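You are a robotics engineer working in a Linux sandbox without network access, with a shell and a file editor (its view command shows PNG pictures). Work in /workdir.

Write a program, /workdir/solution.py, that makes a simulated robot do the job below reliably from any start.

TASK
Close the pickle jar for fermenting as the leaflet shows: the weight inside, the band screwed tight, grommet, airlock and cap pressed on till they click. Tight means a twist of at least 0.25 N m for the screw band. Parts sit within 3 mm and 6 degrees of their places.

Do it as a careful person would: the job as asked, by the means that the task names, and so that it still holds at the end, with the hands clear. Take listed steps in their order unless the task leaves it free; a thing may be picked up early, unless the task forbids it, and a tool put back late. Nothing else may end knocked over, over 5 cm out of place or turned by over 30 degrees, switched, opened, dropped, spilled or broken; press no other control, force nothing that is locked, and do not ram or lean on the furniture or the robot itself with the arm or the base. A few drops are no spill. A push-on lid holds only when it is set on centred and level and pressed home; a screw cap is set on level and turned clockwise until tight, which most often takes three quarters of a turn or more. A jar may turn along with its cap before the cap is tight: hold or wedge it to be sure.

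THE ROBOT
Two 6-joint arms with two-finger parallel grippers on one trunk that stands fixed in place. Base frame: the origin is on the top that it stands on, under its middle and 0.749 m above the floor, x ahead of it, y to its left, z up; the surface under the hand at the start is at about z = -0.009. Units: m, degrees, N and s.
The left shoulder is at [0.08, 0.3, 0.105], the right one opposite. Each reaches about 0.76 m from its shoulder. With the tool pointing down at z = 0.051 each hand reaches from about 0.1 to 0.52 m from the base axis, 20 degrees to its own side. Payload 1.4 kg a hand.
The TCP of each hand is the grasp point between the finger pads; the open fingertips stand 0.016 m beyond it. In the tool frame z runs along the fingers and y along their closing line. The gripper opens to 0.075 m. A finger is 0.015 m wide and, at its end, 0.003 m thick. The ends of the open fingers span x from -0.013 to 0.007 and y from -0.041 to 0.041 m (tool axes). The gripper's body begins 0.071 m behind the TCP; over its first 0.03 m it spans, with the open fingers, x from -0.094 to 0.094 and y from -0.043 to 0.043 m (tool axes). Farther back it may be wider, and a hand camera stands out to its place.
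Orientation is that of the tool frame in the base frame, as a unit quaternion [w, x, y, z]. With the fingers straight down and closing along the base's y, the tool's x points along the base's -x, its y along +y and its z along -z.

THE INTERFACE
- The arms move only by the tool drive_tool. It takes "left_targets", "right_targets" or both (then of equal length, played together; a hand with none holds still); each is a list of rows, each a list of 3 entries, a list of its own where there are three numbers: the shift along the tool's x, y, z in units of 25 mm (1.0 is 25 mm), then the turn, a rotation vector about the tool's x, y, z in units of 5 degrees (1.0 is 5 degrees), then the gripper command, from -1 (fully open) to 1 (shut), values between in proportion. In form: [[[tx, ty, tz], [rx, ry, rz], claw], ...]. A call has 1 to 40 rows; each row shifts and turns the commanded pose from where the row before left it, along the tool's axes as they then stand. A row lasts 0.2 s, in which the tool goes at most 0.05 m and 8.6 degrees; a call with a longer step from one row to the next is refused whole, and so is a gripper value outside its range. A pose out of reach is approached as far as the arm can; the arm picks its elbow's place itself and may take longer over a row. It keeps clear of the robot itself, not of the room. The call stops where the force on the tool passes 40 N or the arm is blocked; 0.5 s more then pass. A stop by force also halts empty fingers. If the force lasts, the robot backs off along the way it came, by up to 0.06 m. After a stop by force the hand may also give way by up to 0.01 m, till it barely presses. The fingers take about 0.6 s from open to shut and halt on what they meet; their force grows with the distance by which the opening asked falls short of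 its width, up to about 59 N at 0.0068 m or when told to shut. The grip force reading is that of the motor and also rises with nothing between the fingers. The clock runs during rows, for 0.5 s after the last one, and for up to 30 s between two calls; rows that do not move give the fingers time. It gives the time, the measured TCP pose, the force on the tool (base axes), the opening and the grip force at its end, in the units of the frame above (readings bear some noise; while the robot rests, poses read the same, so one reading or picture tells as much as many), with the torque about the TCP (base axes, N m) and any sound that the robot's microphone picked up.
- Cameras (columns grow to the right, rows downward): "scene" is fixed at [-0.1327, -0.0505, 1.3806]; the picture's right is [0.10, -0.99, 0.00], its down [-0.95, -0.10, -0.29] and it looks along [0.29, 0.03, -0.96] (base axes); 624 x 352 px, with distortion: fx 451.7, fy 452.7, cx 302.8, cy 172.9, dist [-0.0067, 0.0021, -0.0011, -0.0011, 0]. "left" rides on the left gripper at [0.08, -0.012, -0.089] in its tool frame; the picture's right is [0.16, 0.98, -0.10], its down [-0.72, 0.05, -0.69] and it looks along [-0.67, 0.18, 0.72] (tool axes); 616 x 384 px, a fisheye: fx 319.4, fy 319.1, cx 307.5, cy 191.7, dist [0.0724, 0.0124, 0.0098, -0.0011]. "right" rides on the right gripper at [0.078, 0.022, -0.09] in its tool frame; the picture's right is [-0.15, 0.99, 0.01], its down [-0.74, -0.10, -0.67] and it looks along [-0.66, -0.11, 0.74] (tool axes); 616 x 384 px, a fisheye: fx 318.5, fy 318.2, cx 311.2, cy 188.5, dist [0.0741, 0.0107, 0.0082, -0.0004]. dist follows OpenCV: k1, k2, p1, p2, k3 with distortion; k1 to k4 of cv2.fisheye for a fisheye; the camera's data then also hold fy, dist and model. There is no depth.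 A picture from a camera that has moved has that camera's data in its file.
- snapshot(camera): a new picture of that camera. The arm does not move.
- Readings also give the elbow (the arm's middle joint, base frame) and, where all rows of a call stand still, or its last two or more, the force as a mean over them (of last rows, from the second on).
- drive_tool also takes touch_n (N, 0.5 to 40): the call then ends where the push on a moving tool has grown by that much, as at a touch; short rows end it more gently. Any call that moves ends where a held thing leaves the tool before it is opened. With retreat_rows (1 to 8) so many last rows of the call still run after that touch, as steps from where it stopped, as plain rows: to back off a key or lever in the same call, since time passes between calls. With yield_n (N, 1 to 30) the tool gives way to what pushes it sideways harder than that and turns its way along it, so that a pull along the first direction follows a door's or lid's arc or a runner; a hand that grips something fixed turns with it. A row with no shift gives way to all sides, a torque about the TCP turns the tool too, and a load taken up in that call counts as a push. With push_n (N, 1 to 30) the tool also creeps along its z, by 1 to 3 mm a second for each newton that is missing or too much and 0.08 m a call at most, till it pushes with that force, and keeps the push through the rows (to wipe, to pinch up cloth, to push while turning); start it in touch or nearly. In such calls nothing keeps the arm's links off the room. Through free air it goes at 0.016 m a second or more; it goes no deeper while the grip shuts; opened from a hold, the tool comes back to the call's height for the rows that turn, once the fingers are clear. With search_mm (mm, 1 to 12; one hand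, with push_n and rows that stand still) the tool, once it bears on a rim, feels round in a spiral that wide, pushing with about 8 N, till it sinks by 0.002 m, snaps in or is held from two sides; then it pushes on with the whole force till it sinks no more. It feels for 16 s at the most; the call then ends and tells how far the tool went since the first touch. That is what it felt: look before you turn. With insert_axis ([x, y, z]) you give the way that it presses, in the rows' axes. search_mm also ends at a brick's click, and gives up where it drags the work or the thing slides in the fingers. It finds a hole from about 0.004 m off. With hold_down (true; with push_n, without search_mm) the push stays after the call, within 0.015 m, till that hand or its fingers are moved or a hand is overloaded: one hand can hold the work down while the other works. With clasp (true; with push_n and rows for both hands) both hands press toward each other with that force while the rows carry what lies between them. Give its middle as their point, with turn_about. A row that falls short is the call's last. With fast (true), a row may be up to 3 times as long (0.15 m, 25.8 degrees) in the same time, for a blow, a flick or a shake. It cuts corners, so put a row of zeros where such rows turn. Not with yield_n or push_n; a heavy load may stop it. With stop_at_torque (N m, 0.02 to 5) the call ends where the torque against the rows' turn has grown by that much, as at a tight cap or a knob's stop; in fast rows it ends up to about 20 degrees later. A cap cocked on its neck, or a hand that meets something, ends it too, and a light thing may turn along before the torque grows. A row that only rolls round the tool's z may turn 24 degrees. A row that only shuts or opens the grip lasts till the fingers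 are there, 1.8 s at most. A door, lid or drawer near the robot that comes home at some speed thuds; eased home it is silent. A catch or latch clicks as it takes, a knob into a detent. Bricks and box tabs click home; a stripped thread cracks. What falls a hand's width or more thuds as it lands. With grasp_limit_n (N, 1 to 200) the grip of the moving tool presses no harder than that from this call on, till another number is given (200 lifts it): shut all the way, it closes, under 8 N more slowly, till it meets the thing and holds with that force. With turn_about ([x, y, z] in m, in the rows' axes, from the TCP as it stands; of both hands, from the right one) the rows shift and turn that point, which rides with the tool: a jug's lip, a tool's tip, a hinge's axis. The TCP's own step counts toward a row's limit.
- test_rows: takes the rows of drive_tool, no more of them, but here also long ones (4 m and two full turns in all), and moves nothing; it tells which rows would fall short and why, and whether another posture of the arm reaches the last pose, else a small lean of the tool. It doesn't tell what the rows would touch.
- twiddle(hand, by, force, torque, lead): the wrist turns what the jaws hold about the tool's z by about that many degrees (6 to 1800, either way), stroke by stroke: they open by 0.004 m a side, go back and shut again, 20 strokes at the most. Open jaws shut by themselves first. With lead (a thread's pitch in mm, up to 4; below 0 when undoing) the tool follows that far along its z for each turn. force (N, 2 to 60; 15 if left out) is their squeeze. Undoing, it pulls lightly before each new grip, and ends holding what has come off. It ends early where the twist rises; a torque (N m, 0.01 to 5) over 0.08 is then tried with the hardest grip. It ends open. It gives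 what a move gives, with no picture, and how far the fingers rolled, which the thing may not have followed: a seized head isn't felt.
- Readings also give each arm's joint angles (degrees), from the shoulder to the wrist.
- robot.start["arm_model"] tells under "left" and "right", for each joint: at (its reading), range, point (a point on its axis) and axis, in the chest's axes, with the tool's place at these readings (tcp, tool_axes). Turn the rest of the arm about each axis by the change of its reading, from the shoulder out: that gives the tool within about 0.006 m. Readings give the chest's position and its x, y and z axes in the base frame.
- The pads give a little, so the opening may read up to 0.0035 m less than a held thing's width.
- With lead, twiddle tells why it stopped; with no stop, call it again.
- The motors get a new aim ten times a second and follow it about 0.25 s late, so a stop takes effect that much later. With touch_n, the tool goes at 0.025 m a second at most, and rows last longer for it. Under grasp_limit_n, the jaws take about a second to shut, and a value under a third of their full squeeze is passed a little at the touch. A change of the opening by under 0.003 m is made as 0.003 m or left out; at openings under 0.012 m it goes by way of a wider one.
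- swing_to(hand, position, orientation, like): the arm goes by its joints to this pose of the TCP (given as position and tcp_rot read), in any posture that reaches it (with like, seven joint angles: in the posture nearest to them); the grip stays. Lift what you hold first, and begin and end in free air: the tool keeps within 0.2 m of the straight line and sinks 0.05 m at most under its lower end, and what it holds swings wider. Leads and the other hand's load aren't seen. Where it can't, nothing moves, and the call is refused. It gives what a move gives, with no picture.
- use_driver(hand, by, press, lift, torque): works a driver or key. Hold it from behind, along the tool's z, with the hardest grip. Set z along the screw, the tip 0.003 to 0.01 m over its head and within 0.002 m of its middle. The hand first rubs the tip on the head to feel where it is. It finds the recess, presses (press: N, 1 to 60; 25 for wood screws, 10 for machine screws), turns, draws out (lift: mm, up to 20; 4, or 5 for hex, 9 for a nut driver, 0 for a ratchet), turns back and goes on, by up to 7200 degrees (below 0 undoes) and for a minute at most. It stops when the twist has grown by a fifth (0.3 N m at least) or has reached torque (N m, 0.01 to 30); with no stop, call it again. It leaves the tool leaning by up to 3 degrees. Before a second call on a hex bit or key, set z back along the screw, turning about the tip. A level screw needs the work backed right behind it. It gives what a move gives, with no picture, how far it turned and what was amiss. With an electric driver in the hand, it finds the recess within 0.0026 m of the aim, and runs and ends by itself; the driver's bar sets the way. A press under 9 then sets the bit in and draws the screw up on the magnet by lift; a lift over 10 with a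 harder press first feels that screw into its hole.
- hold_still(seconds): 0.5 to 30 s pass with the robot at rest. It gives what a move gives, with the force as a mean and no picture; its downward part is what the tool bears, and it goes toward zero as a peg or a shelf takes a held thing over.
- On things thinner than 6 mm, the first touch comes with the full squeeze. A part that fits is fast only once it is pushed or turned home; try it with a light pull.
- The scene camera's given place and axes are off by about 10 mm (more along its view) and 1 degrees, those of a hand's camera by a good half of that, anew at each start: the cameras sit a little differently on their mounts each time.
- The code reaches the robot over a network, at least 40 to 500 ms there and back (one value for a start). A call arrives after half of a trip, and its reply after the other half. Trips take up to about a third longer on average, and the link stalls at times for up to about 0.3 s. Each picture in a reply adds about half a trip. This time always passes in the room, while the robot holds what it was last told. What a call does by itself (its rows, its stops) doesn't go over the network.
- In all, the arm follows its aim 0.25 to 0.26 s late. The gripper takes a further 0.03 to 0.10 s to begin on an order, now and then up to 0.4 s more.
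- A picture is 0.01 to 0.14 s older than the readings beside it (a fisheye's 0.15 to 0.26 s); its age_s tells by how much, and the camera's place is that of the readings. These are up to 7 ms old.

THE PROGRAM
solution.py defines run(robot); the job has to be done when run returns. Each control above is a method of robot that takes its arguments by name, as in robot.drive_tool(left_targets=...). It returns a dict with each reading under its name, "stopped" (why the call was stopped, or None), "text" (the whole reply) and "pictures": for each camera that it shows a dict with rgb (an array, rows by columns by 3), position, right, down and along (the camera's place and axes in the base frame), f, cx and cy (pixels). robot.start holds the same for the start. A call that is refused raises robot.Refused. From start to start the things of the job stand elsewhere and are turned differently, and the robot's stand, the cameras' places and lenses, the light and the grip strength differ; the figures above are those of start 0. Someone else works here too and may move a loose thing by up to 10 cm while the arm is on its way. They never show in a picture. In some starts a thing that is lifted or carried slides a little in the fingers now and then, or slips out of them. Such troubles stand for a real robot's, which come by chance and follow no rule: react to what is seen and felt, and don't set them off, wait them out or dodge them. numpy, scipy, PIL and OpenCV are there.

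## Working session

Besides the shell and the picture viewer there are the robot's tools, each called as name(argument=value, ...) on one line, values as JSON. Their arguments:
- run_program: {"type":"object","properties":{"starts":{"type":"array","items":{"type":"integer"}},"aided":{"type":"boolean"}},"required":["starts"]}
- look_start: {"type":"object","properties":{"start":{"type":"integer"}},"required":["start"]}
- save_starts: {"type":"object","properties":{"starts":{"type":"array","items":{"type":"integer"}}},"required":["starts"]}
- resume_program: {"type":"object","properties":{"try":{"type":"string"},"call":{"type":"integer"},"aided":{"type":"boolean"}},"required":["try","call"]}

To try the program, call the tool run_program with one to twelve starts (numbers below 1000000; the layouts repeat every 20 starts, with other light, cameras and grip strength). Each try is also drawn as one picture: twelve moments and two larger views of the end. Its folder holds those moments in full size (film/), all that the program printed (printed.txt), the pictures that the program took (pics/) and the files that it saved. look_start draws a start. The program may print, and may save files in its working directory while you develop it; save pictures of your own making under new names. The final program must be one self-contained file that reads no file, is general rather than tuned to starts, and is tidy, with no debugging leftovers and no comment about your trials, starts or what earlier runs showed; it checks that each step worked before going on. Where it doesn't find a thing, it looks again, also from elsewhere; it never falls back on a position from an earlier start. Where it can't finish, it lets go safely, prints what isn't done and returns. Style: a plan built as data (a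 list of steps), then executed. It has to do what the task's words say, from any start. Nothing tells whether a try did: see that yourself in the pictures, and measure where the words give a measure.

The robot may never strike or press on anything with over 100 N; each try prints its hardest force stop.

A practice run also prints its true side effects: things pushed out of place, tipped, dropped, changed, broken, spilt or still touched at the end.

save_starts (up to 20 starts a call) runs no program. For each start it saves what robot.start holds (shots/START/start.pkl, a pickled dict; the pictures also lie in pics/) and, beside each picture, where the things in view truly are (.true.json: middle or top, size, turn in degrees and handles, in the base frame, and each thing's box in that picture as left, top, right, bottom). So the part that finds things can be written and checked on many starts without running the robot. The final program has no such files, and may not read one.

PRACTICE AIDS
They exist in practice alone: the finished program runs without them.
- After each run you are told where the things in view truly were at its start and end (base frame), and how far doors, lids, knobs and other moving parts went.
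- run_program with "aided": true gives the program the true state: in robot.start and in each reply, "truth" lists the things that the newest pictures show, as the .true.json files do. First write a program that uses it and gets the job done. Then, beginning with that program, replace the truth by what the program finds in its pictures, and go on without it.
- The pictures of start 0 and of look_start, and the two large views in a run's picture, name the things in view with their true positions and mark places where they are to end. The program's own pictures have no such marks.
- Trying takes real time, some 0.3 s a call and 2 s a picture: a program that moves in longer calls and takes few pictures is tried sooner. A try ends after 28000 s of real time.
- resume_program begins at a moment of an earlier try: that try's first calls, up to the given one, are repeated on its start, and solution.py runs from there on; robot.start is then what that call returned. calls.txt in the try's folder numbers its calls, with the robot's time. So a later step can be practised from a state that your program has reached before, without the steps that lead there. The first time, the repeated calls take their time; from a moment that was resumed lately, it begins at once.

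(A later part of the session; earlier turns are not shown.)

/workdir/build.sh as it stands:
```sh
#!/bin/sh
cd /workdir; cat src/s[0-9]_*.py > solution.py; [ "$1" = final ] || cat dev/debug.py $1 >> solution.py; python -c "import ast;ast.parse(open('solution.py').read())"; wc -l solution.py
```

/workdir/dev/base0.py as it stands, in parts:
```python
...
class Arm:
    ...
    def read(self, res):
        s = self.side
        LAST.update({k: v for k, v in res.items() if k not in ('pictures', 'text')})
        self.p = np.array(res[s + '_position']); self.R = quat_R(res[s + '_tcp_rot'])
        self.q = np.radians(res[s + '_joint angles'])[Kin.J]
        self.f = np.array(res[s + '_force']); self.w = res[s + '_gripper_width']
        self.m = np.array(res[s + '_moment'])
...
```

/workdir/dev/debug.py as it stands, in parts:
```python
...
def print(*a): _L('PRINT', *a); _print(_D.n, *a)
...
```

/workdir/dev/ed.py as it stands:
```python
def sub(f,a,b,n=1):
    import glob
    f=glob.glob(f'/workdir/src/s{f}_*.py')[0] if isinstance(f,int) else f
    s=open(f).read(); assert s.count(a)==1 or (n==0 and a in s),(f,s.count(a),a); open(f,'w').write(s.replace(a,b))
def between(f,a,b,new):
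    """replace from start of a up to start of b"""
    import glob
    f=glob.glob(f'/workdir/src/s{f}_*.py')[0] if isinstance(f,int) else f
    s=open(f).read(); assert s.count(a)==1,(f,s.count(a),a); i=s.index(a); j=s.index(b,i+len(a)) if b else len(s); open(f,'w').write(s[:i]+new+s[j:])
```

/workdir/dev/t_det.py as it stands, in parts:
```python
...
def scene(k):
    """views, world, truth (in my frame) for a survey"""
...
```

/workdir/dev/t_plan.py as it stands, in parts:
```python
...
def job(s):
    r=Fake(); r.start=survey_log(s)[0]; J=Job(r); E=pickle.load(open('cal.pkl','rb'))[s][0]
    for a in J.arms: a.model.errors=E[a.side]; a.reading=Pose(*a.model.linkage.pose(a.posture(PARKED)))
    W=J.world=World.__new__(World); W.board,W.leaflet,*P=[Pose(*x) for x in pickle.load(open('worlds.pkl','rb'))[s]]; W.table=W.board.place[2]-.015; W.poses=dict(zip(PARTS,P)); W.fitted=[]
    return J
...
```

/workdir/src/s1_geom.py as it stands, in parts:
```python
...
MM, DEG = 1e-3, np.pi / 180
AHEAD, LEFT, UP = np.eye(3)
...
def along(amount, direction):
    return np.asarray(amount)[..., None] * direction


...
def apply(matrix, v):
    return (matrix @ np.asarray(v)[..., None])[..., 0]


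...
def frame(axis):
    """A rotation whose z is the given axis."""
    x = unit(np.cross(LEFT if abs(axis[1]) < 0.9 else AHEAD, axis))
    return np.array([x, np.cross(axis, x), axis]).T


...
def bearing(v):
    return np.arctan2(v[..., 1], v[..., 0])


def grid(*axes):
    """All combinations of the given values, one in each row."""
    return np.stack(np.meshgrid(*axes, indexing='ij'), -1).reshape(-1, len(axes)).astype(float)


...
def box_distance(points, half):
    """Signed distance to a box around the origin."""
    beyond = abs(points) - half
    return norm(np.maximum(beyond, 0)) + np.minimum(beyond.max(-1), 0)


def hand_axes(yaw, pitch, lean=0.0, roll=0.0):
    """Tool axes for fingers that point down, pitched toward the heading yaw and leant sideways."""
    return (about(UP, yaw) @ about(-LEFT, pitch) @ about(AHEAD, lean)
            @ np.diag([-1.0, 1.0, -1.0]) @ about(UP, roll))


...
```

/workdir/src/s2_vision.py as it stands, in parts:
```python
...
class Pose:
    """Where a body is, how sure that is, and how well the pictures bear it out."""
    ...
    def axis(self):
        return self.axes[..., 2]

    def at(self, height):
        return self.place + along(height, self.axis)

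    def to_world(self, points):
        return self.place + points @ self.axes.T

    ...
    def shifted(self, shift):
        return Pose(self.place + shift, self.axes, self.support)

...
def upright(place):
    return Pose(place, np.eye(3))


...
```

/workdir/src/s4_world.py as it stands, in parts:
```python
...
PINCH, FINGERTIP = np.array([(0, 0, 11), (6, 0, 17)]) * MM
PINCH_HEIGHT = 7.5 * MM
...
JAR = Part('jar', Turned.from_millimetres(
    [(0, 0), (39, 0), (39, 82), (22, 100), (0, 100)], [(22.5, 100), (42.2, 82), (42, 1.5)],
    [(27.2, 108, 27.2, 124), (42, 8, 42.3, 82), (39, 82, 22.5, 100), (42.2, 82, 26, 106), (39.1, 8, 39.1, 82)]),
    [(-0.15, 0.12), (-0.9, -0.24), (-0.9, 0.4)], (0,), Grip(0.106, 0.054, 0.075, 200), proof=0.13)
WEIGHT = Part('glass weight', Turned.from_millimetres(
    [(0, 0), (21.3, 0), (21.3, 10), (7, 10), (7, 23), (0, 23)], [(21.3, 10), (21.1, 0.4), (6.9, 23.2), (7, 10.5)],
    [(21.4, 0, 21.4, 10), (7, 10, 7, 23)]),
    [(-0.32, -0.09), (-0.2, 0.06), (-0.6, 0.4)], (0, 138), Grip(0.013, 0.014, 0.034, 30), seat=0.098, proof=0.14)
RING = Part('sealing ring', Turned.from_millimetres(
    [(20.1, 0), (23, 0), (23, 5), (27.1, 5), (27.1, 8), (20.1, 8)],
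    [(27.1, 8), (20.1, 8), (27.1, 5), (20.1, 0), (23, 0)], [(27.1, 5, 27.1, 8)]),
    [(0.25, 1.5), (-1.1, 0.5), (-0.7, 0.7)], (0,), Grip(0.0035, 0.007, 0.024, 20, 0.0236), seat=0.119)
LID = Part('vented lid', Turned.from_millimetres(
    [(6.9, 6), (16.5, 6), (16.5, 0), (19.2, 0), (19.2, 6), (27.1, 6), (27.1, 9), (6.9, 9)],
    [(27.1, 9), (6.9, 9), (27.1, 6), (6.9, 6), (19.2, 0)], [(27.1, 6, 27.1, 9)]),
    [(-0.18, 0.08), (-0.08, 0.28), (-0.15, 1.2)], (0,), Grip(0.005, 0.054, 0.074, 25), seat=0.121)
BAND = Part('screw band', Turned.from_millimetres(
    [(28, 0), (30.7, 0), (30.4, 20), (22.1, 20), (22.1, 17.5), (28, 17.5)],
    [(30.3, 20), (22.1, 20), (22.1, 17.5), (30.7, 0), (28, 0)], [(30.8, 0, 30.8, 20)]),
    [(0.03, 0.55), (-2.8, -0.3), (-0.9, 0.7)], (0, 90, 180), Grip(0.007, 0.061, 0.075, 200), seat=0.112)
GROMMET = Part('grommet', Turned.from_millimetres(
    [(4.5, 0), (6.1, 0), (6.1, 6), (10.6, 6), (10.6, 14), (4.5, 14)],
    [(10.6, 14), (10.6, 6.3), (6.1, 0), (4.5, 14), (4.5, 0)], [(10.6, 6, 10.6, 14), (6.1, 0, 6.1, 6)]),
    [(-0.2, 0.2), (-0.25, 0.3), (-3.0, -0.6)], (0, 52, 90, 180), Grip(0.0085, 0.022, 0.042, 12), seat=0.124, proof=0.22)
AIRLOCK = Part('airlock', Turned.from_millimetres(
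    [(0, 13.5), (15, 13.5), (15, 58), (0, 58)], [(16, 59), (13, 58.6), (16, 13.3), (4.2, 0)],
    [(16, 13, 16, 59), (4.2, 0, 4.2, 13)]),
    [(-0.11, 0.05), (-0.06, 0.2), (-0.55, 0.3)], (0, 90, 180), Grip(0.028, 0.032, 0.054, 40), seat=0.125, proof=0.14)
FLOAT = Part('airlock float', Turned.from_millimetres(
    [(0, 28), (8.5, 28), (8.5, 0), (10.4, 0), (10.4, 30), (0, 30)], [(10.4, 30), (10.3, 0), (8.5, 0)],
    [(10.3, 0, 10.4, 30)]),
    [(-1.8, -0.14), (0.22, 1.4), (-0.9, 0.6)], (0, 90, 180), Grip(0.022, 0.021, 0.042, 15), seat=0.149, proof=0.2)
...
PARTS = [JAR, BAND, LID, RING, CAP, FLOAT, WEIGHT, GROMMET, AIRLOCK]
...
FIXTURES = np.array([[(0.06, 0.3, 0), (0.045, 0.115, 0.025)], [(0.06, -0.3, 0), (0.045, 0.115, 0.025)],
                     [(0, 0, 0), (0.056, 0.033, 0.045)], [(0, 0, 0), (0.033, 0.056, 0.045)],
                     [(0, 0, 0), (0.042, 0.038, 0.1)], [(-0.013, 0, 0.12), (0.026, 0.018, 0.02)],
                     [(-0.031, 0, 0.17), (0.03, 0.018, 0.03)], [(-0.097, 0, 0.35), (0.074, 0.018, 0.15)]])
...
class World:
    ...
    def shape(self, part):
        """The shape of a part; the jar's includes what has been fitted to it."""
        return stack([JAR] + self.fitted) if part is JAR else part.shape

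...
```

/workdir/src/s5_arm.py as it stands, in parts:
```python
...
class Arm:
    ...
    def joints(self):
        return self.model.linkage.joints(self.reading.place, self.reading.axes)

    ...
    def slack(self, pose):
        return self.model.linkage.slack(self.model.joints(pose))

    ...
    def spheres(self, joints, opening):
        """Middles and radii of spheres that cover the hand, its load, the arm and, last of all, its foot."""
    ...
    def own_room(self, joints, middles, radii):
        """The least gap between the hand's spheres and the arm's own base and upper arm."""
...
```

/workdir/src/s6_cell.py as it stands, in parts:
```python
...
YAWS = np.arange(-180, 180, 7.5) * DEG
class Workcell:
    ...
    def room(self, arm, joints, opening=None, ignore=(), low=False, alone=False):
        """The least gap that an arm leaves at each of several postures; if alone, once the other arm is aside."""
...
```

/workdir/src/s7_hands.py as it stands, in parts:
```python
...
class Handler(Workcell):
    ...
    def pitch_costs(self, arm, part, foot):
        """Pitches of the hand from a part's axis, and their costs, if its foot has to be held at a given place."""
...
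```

```bash
cd /workdir && cat src/s2_vision.py
```

```text
# ---------------------------------------------------------------- pictures

def blurred(image, sigma):
    return cv2.GaussianBlur(np.asarray(image, np.float32), (0, 0), sigma)


def sample(image, pixels, mode=cv2.INTER_LINEAR):
    """Values of an image at fractional pixels, zero outside it."""
    flat = np.asarray(pixels, np.float32).reshape(-1, 2)
    padded = np.vstack([flat, np.zeros((1024 - len(flat) % 1024, 2), np.float32)]).reshape(-1, 1024, 2)
    values = cv2.remap(image, padded, None, mode).reshape((-1,) + image.shape[2:])
    return values[:len(flat)].reshape(np.shape(pixels)[:-1] + image.shape[2:])


def grain_of(image):
    """Edge direction as a doubled angle, near unit length on edges of any contrast."""
    smooth = blurred(image, 0.55)
    gx = cv2.Sobel(smooth, cv2.CV_32F, 1, 0, scale=1 / 8)
    gy = cv2.Sobel(smooth, cv2.CV_32F, 0, 1, scale=1 / 8)
    energy = dot(gx, gx) + dot(gy, gy)
    level = cv2.dilate(energy, np.ones((3, 3))) + 4 * np.median(energy) + 2
    return np.dstack([dot(gx, gx) - dot(gy, gy), 2 * dot(gx, gy)]) / level[..., None]


class View:
    """A picture with its lens and the best known pose of its camera."""

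    def __init__(self, picture, source=None):
        self.image = blurred(picture['rgb'], 0.6)
        self.given = Pose(np.array(picture['position'], float),
                          squared_up(np.array([picture['right'], picture['down'], picture['along']]).T))
        self.source, self.arms = source, []
        self.place()
        self.focus = np.array([picture['f'], picture.get('fy', picture['f'])])
        self.centre = np.array([picture['cx'], picture['cy']])
        self.bend = np.array(picture.get('dist', np.zeros(5)), float)
        self.fisheye = picture.get('model') == 'fisheye'
        self.clear = np.zeros(self.image.shape[:2], np.float32)
        self.clear[3:-3, 3:-3] = 1
        red, green, blue = levels = np.moveaxis(np.log(blurred(self.image, 0.6) + 8), -1, 0)
        self.tones = np.dstack([red - green, blue - green, levels.max(0)])
        self.warmth = blurred(red - blue, 1.0)
        self.grain = grain_of(self.image)
        self.soft_grain = blurred(self.grain, 1.5)

    def place(self):
        camera = self.source.camera(self.given) if self.source else self.given
        self.eye, self.axes = camera.place, camera.axes

    def project(self, points):
        x, y, z = np.moveaxis((points - self.eye) @ self.axes, -1, 0)
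        k = self.bend
        if self.fisheye:
            radius = np.hypot(x, y) + 1e-12
            angle = np.arctan2(radius, z)
            s = np.minimum(angle ** 2, 2.5)
            scale = angle * (1 + s * (k[0] + s * (k[1] + s * (k[2] + s * k[3])))) / radius
            return np.stack([x * scale, y * scale], -1) * self.focus + self.centre
        x, y = np.clip([x, y] / np.maximum(z, MM), -2, 2)
        s = x * x + y * y
        scale = 1 + s * (k[0] + s * (k[1] + s * k[4])) + 2 * k[2] * y + 2 * k[3] * x
        return np.stack([x * scale + k[3] * s, y * scale + k[2] * s], -1) * self.focus + self.centre

    def pixel_size(self, point):
        return norm(point - self.eye) / self.focus[0]

    def sees(self, points):
        return sample(self.clear, self.project(points))

    def without(self, *bodies):
        """This view with what convex bodies take up of it masked; each body is given by its corners."""
        view = copy(self)
        view.clear = self.clear.copy()
        share = np.linspace(0, 1, 7)[:, None, None, None]
        for corners in bodies:
            points = (corners[:, None] * share + corners * (1 - share)).reshape(-1, 3)
            points = points[unit(points - self.eye) @ self.axes[:, 2] > 0.2]
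            if len(points):
                hull = cv2.convexHull(self.project(points).round().astype(np.int32))
                cv2.fillConvexPoly(view.clear, hull, 0)
                cv2.polylines(view.clear, [hull], True, 0, 4)
        return view

    def likeness(self, pixels, colour):
        """How well the picture at these pixels lies within a range of colours, from 0 to 1."""
        tones = sample(self.tones, pixels) - self.source.cast
        low, high = np.array(colour).T
        return np.clip(0.5 + np.minimum(tones - low, high - tones) / [0.05, 0.08, 0.15], 0, 1).prod(-1)

    def trace(self, points, tangents):
        """Pixels and picture normals of edge points."""
        pixels = self.project(points)
        return pixels, unit(self.project(points + 1e-4 * tangents) - pixels)[..., ::-1] * [-1, 1]

    def agreement(self, pixels, normals, soft=False):
        """How well the picture's edges agree with the given ones, from -1 to 1 for each point."""
        x, y = np.moveaxis(normals, -1, 0)
        grain = sample(self.soft_grain if soft else self.grain, pixels)
        return (grain[..., 0] * (x * x - y * y) + grain[..., 1] * 2 * x * y) * sample(self.clear, pixels)

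    def nearest_edges(self, pixels, normals, reach):
        """Offsets along the normals to the likeliest edges within reach pixels, and their weights."""
        steps = np.arange(-reach - 1.5, reach + 1.6, 0.5)
        lines = pixels[:, None] + steps[:, None] * normals[:, None]
        sideways = along([-1.5, 0, 1.5], np.ones(2))[:, None, None] * normals[:, None, ::-1] * [-1, 1]
        profile = sample(self.image, lines + sideways, cv2.INTER_CUBIC).mean(0)
        slope, steps = norm(profile[:, 2:] - profile[:, :-2]), steps[2:-2]
        middle = slope[:, 1:-1]
        peaks = (middle >= slope[:, :-2]) & (middle > slope[:, 2:]) & (sample(self.clear, lines[:, 2:-2]) > 0.9)
        merit = peaks * middle / (middle + 10) * np.exp(-(steps / reach) ** 2)
        rows, best = np.arange(len(pixels)), merit.argmax(1)
        before, top, after = (slope[rows, best + i] for i in range(3))
        offsets = steps[best] + 0.25 * np.clip((before - after) / np.minimum(before - 2 * top + after, -1e-6), -1, 1)
        return offsets, (merit[rows, best] > 0) * top ** 2 / (top ** 2 + 25)


# ---------------------------------------------------------------- fitting shapes to pictures

@dataclass
class Pose:
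    """Where a body is, how sure that is, and how well the pictures bear it out."""
    place: np.ndarray
    axes: np.ndarray
    support: float = 0.0
    doubt: np.ndarray = None

    @property
    def axis(self):
        return self.axes[..., 2]

    def at(self, height):
        return self.place + along(height, self.axis)

    def to_world(self, points):
        return self.place + points @ self.axes.T

    def to_own(self, points):
        return (points - self.place) @ self.axes

    def carrying(self, other):
        return Pose(self.to_world(other.place), self.axes @ other.axes, other.support)

    def seen_from(self, other):
        return Pose(other.to_own(self.place), other.axes.T @ self.axes, self.support)

    def shifted(self, shift):
        return Pose(self.place + shift, self.axes, self.support)

    def turned(self, rotation, centre):
        return Pose(centre + apply(rotation, self.place - centre), rotation @ self.axes, self.support)

    def __getitem__(self, index):
        """One or several out of an array of poses."""
        return Pose(self.place[index], self.axes[index])


def upright(place):
    return Pose(place, np.eye(3))


class Wire:
    """A rigid set of straight edges."""

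    def __init__(self, segments, gap):
        points, tangents = [], []
        for a, b in np.asarray(segments):
            share = np.linspace(0, 1, int(norm(b - a) / gap) + 2)[1:-1, None]
            points.append(a + share * (b - a))
            tangents.append(unit(b - a) + 0 * share)
        self.points, self.tangents = np.vstack(points), np.vstack(tangents)

    def edges(self, view, pose):
        return pose.to_world(self.points), self.tangents @ pose.axes.T


class Turned:
    """A body of revolution. Its sections, rims and walls are made of (radius, height) pairs."""

    def __init__(self, sections, rims, walls):
        self.sections, self.rims, self.walls = sections, rims, walls
        corners = np.vstack([*sections, rims, *walls])
        self.radius, self.height = corners.max(0)
        self.middle = (corners[:, 1].min() + self.height) / 2
        self.solid = np.zeros((2000, 450), np.uint8)
        for section in sections:
            cv2.fillPoly(self.solid, [np.round(section * 1e4 + [0, 10]).astype(np.int32)], 1)
        self.solid = cv2.erode(self.solid, np.ones((5, 5), np.uint8))
        outer = corners[cv2.convexHull(np.vstack([corners, corners * [-1, 1]]).astype(np.float32),
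                                       returnPoints=False).ravel() % len(corners)]
        self.hull = np.vstack([radius * heading(np.arange(16) * np.pi / 8) + height * UP
                               for radius, height in np.unique(outer, axis=0)])
        inner = np.argwhere(self.solid)
        heights, radii = (inner[np.linspace(0, len(inner) - 1, 60).astype(int)] - [10, 0]).T * 1e-4
        self.core = along(radii, heading(np.arange(60) * 2.4)) + along(heights, UP)

    @classmethod
    def from_millimetres(cls, section, rims, walls):
        return cls([np.array(section) * MM], np.array(rims) * MM, np.reshape(walls, (-1, 2, 2)) * MM)

    def distance(self, points):
        """Signed distance to the cylinders that enclose the body's pieces."""
        across = np.stack([norm(points[..., :2]), points[..., 2]], -1)
        bounds = [(piece[:, 1].min(), *piece.max(0)) for piece in [*self.sections, *self.walls]]
        return np.min([box_distance(across - [0, (low + high) / 2], [radius, (high - low) / 2])
                       for low, radius, high in bounds], 0)

    def hidden(self, points, eye):
        way = points[:, None] + unit(eye - points)[:, None] * np.arange(0.5, 70, 0.8)[:, None] * MM
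        rows = np.clip(way[..., 2] * 1e4 + 10.5, 0, 1999).astype(int)
        columns = np.minimum(np.hypot(way[..., 0], way[..., 1]) * 1e4 + 0.5, 449).astype(int)
        return self.solid[rows, columns].any(1)

    def edges(self, view, pose):
        """Points and tangents, a few pixels apart, on the rims and outlines that the view can see."""
        eye = pose.to_own(view.eye)
        step = 3 * view.pixel_size(pose.at(self.height))
        points, tangents = [], []
        for radius, height in self.rims:
            angles = np.linspace(0, 2 * np.pi, int(np.clip(2 * np.pi * radius / step, 8, 150)), endpoint=False)
            points.append(radius * heading(angles) + height * UP)
            tangents.append(heading(angles + np.pi / 2))
        for (r0, z0), (r1, z1) in self.walls:
            grazing = (r0 + (r1 - r0) * (eye[2] - z0) / (z1 - z0)) / (norm(eye * FLAT) + 1e-9)
            count = max(1, int(np.hypot(r1 - r0, z1 - z0) / step))
            share = (np.arange(count) + 0.5)[:, None] / count
            for side in (1, -1) if abs(grazing) < 1 else ():
                out = heading(bearing(eye) + side * np.arccos(grazing))
                run = (r1 - r0) * out + (z1 - z0) * UP
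                points.append(r0 * out + z0 * UP + share * run)
                tangents.append(unit(run) + 0 * share)
        points, tangents = np.vstack(points), np.vstack(tangents)
        shown = ~self.hidden(points, eye)
        return pose.to_world(points[shown]), tangents[shown] @ pose.axes.T


def support(views, shape, pose):
    """The share of a shape's unhidden edges that the pictures show, less what one direction alone adds."""
    found, shown, directions = [], [], []
    for view in views:
        pixels, normals = view.trace(*shape.edges(view, pose))
        found.append(view.agreement(pixels, normals))
        shown.append(sample(view.clear, pixels))
        directions.append(np.exp(2j * bearing(normals)))
    total = 1 + sum(max(mask.sum(), 0.3 * len(mask)) for mask in shown)
    share = sum(map(np.sum, found)) / total
    return share - sum(abs((f - share * s) @ d) for f, s, d in zip(found, shown, directions)) / total


def fit(views, shape, guess, shift=0.01, tilt=4 * DEG, reaches=(4, 3, 2, 2, 2), pivot=0.0):
    """Pulls a shape onto the edges in the pictures.

    It may stray from the guess by about shift and tilt (one number, or one for each of its own
    axes), turning about the point at height pivot on its axis.
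    """
    own = np.kron(np.eye(2), guess.axes)
    prior = own @ np.diag(np.r_[np.ones(3) * shift, np.ones(3) * tilt] ** -2.0) @ own.T
    pose = guess
    for reach in reaches:
        centre = pose.at(pivot)
        stiffness = prior.copy()
        pull = prior @ np.r_[guess.at(pivot) - centre, turn_vector(guess.axes @ pose.axes.T)]
        for view in views:
            points, tangents = shape.edges(view, pose)
            pixels, normals = view.trace(points, tangents)
            offsets, weights = view.nearest_edges(pixels, normals, reach)
            weights = weights / (1 + (offsets / (0.3 * reach)) ** 2)
            slide = dot(view.project(points + 1e-5 * np.eye(3)[:, None]) - pixels, normals).T / 1e-5
            rates = np.hstack([slide, np.cross(points - centre, slide)])
            stiffness += rates.T @ (rates * weights[:, None])
            pull += rates.T @ (weights * offsets)
        step = np.linalg.solve(stiffness, pull)
        axes = turn(step[3:]) @ pose.axes
        pose = Pose(centre + step[:3] - pivot * axes[:, 2], axes)
    return Pose(pose.place, pose.axes, support(views, shape, pose), np.linalg.inv(stiffness))


def best_shifts(views, shape, pose, shifts, count=3):
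    """The few distinct shifts of a pose at which its edges agree best with the pictures."""
    scores, total, marks = np.zeros(len(shifts)), 1, []
    for view in views:
        points, tangents = (values[::2 + len(values) // 300] for values in shape.edges(view, pose))
        normals = view.trace(points, tangents)[1]
        scores += view.agreement(view.project(points + shifts[:, None]), normals, soft=True).sum(1)
        total += len(points)
        marks.append(view.project(pose.place + shifts))
    marks, found = np.hstack(marks), []
    while len(found) < count and scores.max() > -np.inf:
        best = scores.argmax()
        found.append(Pose(pose.place + shifts[best], pose.axes, scores[best] / total))
        scores[norm(marks - marks[best]) < 4] = -np.inf
    return found


def best_of(poses):
    return max(poses, key=lambda pose: pose.support)


def scatter(direction, lengthwise, across=0.0):
    """The covariance of an error that has one size along a direction and another across it."""
    return across ** 2 * np.eye(3) + (lengthwise ** 2 - across ** 2) * np.outer(direction, direction)


def depth_doubt(view, shape, point):
    """The covariance of a place that is judged by how large a shape looks in one view."""
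    return scatter(unit(point - view.eye), 0.25 * MM * norm(point - view.eye) / shape.radius) + scatter(UP, MM, 0.1 * MM)


def sight(view, shape, guesses, reach, tilt, pivot):
    """The best fit of a shape in one view, within reach of the guesses, of which the first is the likeliest."""
    centre = guesses[0].at(pivot)
    ray, step = centre - view.eye, max(1.5 * view.pixel_size(centre), reach / 15)
    steps, depths = spread(reach, step), spread(reach, step * norm(ray) / shape.radius)
    shifts = grid(steps, steps, depths) @ frame(unit(ray)).T
    starts = [start for guess in guesses for start in best_shifts([view], shape, guess, shifts, 2)]
    first, *others = (fit([view], shape, start, 3 * MM, tilt, (3, 2, 2, 2), pivot)
                      for start in guesses[:1] + sorted(starts, key=lambda pose: -pose.support)[:3])
    seen = max([first] + others, key=lambda pose: pose.support * (1 if pose is first else 0.9)
               - min(0.06, angle_between(pose.axis, guesses[0].axis)))
    seen.doubt[:3, :3] += depth_doubt(view, shape, centre)
    return seen


def blend(estimates):
    """The likeliest vector, given (vector, covariance) pairs."""
    weights = [np.linalg.inv(covariance) for _, covariance in estimates]
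    return np.linalg.solve(sum(weights), sum(weight @ vector for weight, (vector, _) in zip(weights, estimates)))


# A finger in the tool's axes, in millimetres, with y counted outward from its pad.
FINGER_OUTLINE = np.array([(-49.0, 2.17, -32.0), (-7.36, -0.09, 15.26), (5.84, 0.59, 17.3),
                           (5.4, 3.17, 14.9), (5.62, 7.64, -11.28), (5.73, 22.98, -48.3)]) * MM
FINGER_SECTIONS = np.array([[(x, y, z) for x in (front, back) for y in (0, thick)] for z, front, back, thick in (
    (16, -7.5, 6, 3), (-11, -31, 7, 7.7), (-49, -64, 9, 24), (-66, -70, 13, 28))]) * MM


def on_finger(points, side, opening):
    return points * [1, side, 1] + side * opening / 2 * LEFT


def camera_mount(view, tool, opening):
    """Where a hand's camera truly sits in the tool's axes, from the outline of the fingers in a view."""
    outlines = [on_finger(FINGER_OUTLINE, side, opening)[::-side] for side in (1, -1)]
    fingers = Wire([pair for line in outlines for pair in zip(line, line[1:])], 3 * MM)
    points, tangents = fingers.edges(view, tool)
    normals = view.trace(points, tangents)[1]
    shade = np.log(blurred(view.image.max(2), 1.2) + 10)
    shifts = grid(spread(13, 0.8), spread(13, 0.8), spread(20, 2.5)) @ view.axes.T * MM
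    pixels = view.project(points + shifts[:, None])
    contrast = np.tanh(3 * (sample(shade, pixels + 2.5 * normals) - sample(shade, pixels - 2.5 * normals)))
    scores = (contrast + view.agreement(pixels, normals, soft=True)).mean(1)
    seen = fit([view], fingers, Pose(tool.place + shifts[scores.argmax()], tool.axes), 4 * MM, 0.6 * DEG)
    return Pose(view.eye, view.axes, seen.support).seen_from(seen)
```

```bash
cd /workdir/dev && cat > t4.py <<'EOF'
exec(open('t_plan.py').read().split("def one")[0])
J=job(4); W=J.world
for p in PARTS: print(p.name, (W.poses[p].place*1e3).round(), W.poses[p].axis.round(2))
print('board',W.board.place, bearing(W.board.axes[:,0])/DEG, [ (W.board.to_world(np.array([a*.24,b*.14,0]))*1e3).round() for a in(-1,1) for b in (-1,1)])
for p in [WEIGHT,RING,LID,BAND,GROMMET,AIRLOCK]: del W.poses[p]
W.poses[JAR]=upright(np.array([.27,0,W.table]))
part=FLOAT
for arm in J.arms:
    pose, grip = W.poses[part], part.grip
    pitches, costs = J.pitch_costs(arm, part, None)
    yp=grid(YAWS, pitches)
    axes = frame(pose.axis) @ hand_axes(*yp.T)
    pinch = pose.at(grip.height)
    pinch[2] = max(pinch[2], pose.to_world(part.shape.hull)[:, 2].min() + 2 * MM + PINCH_HEIGHT)
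    tools = Pose(pinch - apply(axes, PINCH), axes)
    q=arm.model.joints(tools); ok=(arm.model.linkage.slack(q)>2*DEG)&(tools.axis[:,2]<-.6)
    print(arm.side, ok.sum())
    if not ok.any(): continue
    q=q[ok]; m,r=arm.spheres(q,grip.opening)
    a=W.room(m[:,:-1],r[:-1],[part],True); b=arm.own_room(q,m,r); c=J.room(arm,q,grip.opening,[part],True,True)
    fx=np.array([(box_distance(m[:,:-1]-mid,h)-r[:-1]).min(1) for mid,h in FIXTURES]).T
    for i in np.argsort(-c)[:8]: print((yp[ok][i]/DEG).round(), (q[i]/DEG).round(), 'world %.0f own %.0f all %.0f'%(a[i]*1e3,b[i]*1e3,c[i]*1e3), (fx[i]*1e3).round())
EOF
python t4.py; ls /workdir/shots/4/pics; cat /workdir/shots/4/pics/*scene*.true.json | head -c 2500
```

```text
jar [151.  56.  15.] [-0.01 -0.    1.  ]
screw band [450.  43.   9.] [-0.01  0.01  1.  ]
vented lid [348. -84.  12.] [0.   0.01 1.  ]
sealing ring [358. 243.  -2.] [0.07 0.06 1.  ]
airlock cap [ 293. -194.   11.] [-0. -0.  1.]
airlock float [  -5. -116.    7.] [-0.87  0.49 -0.02]
glass weight [459. 186.  -6.] [0.04 0.01 1.  ]
grommet [264. 200.   8.] [-0.   -0.02  1.  ]
airlock [ 227. -145.   16.] [-0.   -0.01  1.  ]
board [ 0.26 -0.02  0.01] -125.85069917200057 [array([284., 258.,  12.]), array([511.,  94.,  12.]), array([   3., -131.,   12.]), array([ 230., -295.,   12.])]
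left 295
[  -7. -105.] [-94.  38. -43.  -6. -11. -68.] world 1 own 125 all 1 [34. 19. 45. 22.  1. 19. 30. 18.]
[  -7. -100.] [-95.  41. -46.  -3.  -7. -70.] world -1 own 134 all -1 [34. 25. 45. 22. -1. 14. 23.  7.]
[   0. -120.] [-88.  36. -45.  -5. -26. -60.] world -0 own 128 all -3 [34.  6. 29. 22. -0. 31. 53. 46.]
[ -7. -95.] [-97.  43. -49.  -0.  -2. -72.] world -4 own 142 all -4 [34. 31. 43. 20. -4. 10. 18. -3.]
[   0. -115.] [-90.  39. -49.  -1. -22. -62.] world -5 own 140 all -5 [34. 13. 31. 21. -5. 24. 46. 39.]
[   7. -125.] [-86.  37. -51.   0. -33. -54.] world -6 own 145 all -6 [34.  1. 15. 15.  1. 39. 58. 57.]
[   7. -120.] [-87.  42. -55.   5. -30. -57.] world -6 own 157 all -6 [34. 11. 16. 16. -6. 30. 52. 50.]
[  15. -120.] [-86.  46. -65.  15. -33. -55.] world -8 own 178 all -8 [34. 15.  3.  9. -8. 33. 37. 56.]
right 269
[165. 110.] [ 125.  113. -136.   48.   -6.  -33.] world 0 own 25 all 0 [241.  13.  41.  20.  11.   5.   5.  39.]
[172. 120.] [ 112.  118. -139.   50.   11.  -40.] world 0 own 30 all 0 [232.   0.  40.  18.   3.   1.   1.  39.]
[165. 115.] [ 122.  118. -140.   51.   -2.  -35.] world -0 own 25 all -0 [245.   5.  43.  21.  14.  11.  11.  40.]
[165. 105.] [ 127.  108. -132.   45.   -9.  -30.] world -1 own 25 all -1 [237.  22.  38.  19.   8.   2.  -1.  40.]
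[158.  90.] [ 136.   93. -123.   36.  -24.  -18.] world -4 own 26 all -4 [239.  36.  34.  20.   7.  14.   6.  48.]
[165. 120.] [ 119.  123. -143.   54.    2.  -38.] world -4 own 27 all -4 [250.  -4.  45.  22.  17.  16.  16.  42.]
[158.  95.] [ 136.   98. -127.   40.  -22.  -21.] world -5 own 23 all -5 [244.  31.  38.  20.  11.  17.   6.  45.]
[165.  90.] [ 131.   92. -121.   33.  -16.  -23.] world -5 own 32 all -5 [223.  36.  28.  17.  -5.  -1.  -4.  50.]
000_left.json
000_left.png
000_left.true.json
000_right.json
000_right.png
000_right.true.json
000_scene.json
000_scene.png
000_scene.true.json
{"time_s": 0.0, "things": [{"name": "pickle jar", "centre": [0.153, 0.052, 0.07], "size": [0.084, 0.084, 0.124], "yaw": -140.0, "tilt": 0, "foot_top_z": [0.008, 0.132], "box": [297, 166, 331, 204]}, {"name": "glass weight", "centre": [0.459, 0.18, 0.005], "size": [0.043, 0.043, 0.023], "yaw": -53.0, "tilt": 0, "foot_top_z": [-0.007, 0.016], "box": [188, 168, 205, 185]}, {"name": "sealing ring", "centre": [0.359, 0.238, -0.003], "size": [0.053, 0.053, 0.008], "yaw": 159.0, "tilt": 0, "foot_top_z": [-0.007, 0.001], "box": [206, 202, 226, 222]}, {"name": "vented lid", "centre": [0.348, -0.089, 0.013], "size": [0.053, 0.054, 0.009], "yaw": -60.0, "tilt": 0, "foot_top_z": [0.008, 0.017], "box": [269, 103, 287, 121]}, {"name": "airlock float", "centre": [-0.018, -0.113, 0.004], "size": [0.021, 0.021, 0.03], "yaw": 61.0, "tilt": 90, "foot_top_z": [-0.008, 0.016], "box": [392, 160, 404, 173]}, {"name": "screw band", "centre": [0.449, 0.04, 0.018], "size": [0.061, 0.062, 0.02], "yaw": -13.0, "tilt": 0, "foot_top_z": [0.008, 0.028], "box": [213, 122, 235, 146]}, {"name": "grommet", "centre": [0.266, 0.194, 0.015], "size": [0.021, 0.022, 0.014], "yaw": -57.0, "tilt": 0, "foot_top_z": [0.008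, 0.022], "box": [248, 209, 257, 218]}, {"name": "airlock", "centre": [0.227, -0.15, 0.042], "size": [0.032, 0.032, 0.059], "yaw": -116.0, "tilt": 0, "foot_top_z": [0.012, 0.071], "box": [320, 100, 332, 117]}, {"name": "airlock cap", "centre": [0.293, -0.198, 0.014], "size": [0.039, 0.039, 0.012], "yaw": -96.0, "tilt": 0, "foot_top_z": [0.008, 0.02], "box": [307, 82, 320, 97]}, {"name": "pickling leaflet", "centre": [0.358, -0.344, 0.126], "size": [0.42, 0.193, 0.265], "yaw": -126.0, "tilt": 0, "foot_top_z": [-0.007, 0.259], "box": [227, -4, 396, 97]}, {"name": "pickling board", "centre": [0.258, -0.023, 0.009], "size": [0.48, 0.28, 0.032], "yaw": -126.0, "tilt": 0, "foot_top_z": [-0.007, 0.025], "box": [199, 73, 392, 229]}]}
```

```bash
cd /workdir && python -c "
import cv2,glob
im=cv2.imread(glob.glob('shots/4/pics/*scene.png')[0]); im=cv2.resize(im[100:330,150:480],None,fx=3.2,fy=3.2,interpolation=cv2.INTER_CUBIC); cv2.imwrite('v/a.png',im)"
```

```text
(no output)
```

View /workdir/v/a.png

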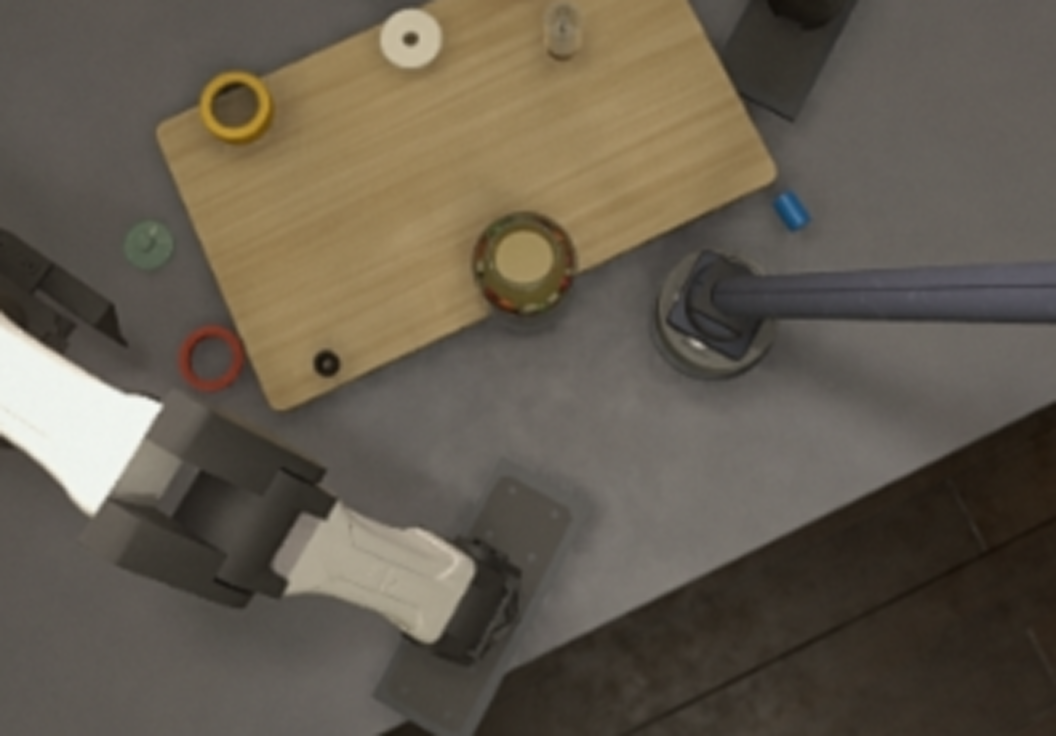

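```bash
cd /workdir/dev && cat > e.py <<'EOF'
from ed import *
sub(7, '''        pinch = pose.at(grip.height)
        pinch[2] = max(pinch[2], pose.to_world(part.shape.hull)[:, 2].min() + 2 * MM + PINCH_HEIGHT)
        tools = Pose(pinch - apply(axes, PINCH + arm.sign * grip.offset * LEFT), axes)
''', '''        pinch, slant = pose.at(grip.height), np.minimum(abs(axes[:, 2, 1]) * grip.opening / 2, 3 * MM)
        lowest = pose.to_world(part.shape.hull)[:, 2].min() + 2 * MM + PINCH_HEIGHT + slant
        tools = Pose(pinch - apply(axes, PINCH + arm.sign * grip.offset * LEFT), axes)
        tools = tools.shifted(along(np.maximum(0, lowest - pinch[2]), UP))
''')
EOF
python e.py && cd .. && ./build.sh && cd dev && time python t_plan.py 4 7
```

```text
2055 solution.py
7 [41 19] ja:l10 ->[24  0]t0 we:r10 ri:l10 li:NONE li:l-35 ->[39 13]t27 li:l10 ba:r28 gr:l10 ai:l16 fl:r24 ca:r20 27s
4 [15  6] ja:l10 ->[27  0]t0 we:l10 ri:l10 li:l10 ba:l10 gr:l10 ai:r16 fl:NONE fl:r90/c11 ->[35 -9]t99 fl:r24 ca:r20 28s
real	0m29.640s
user	0m55.841s
sys	0m0.497s
```

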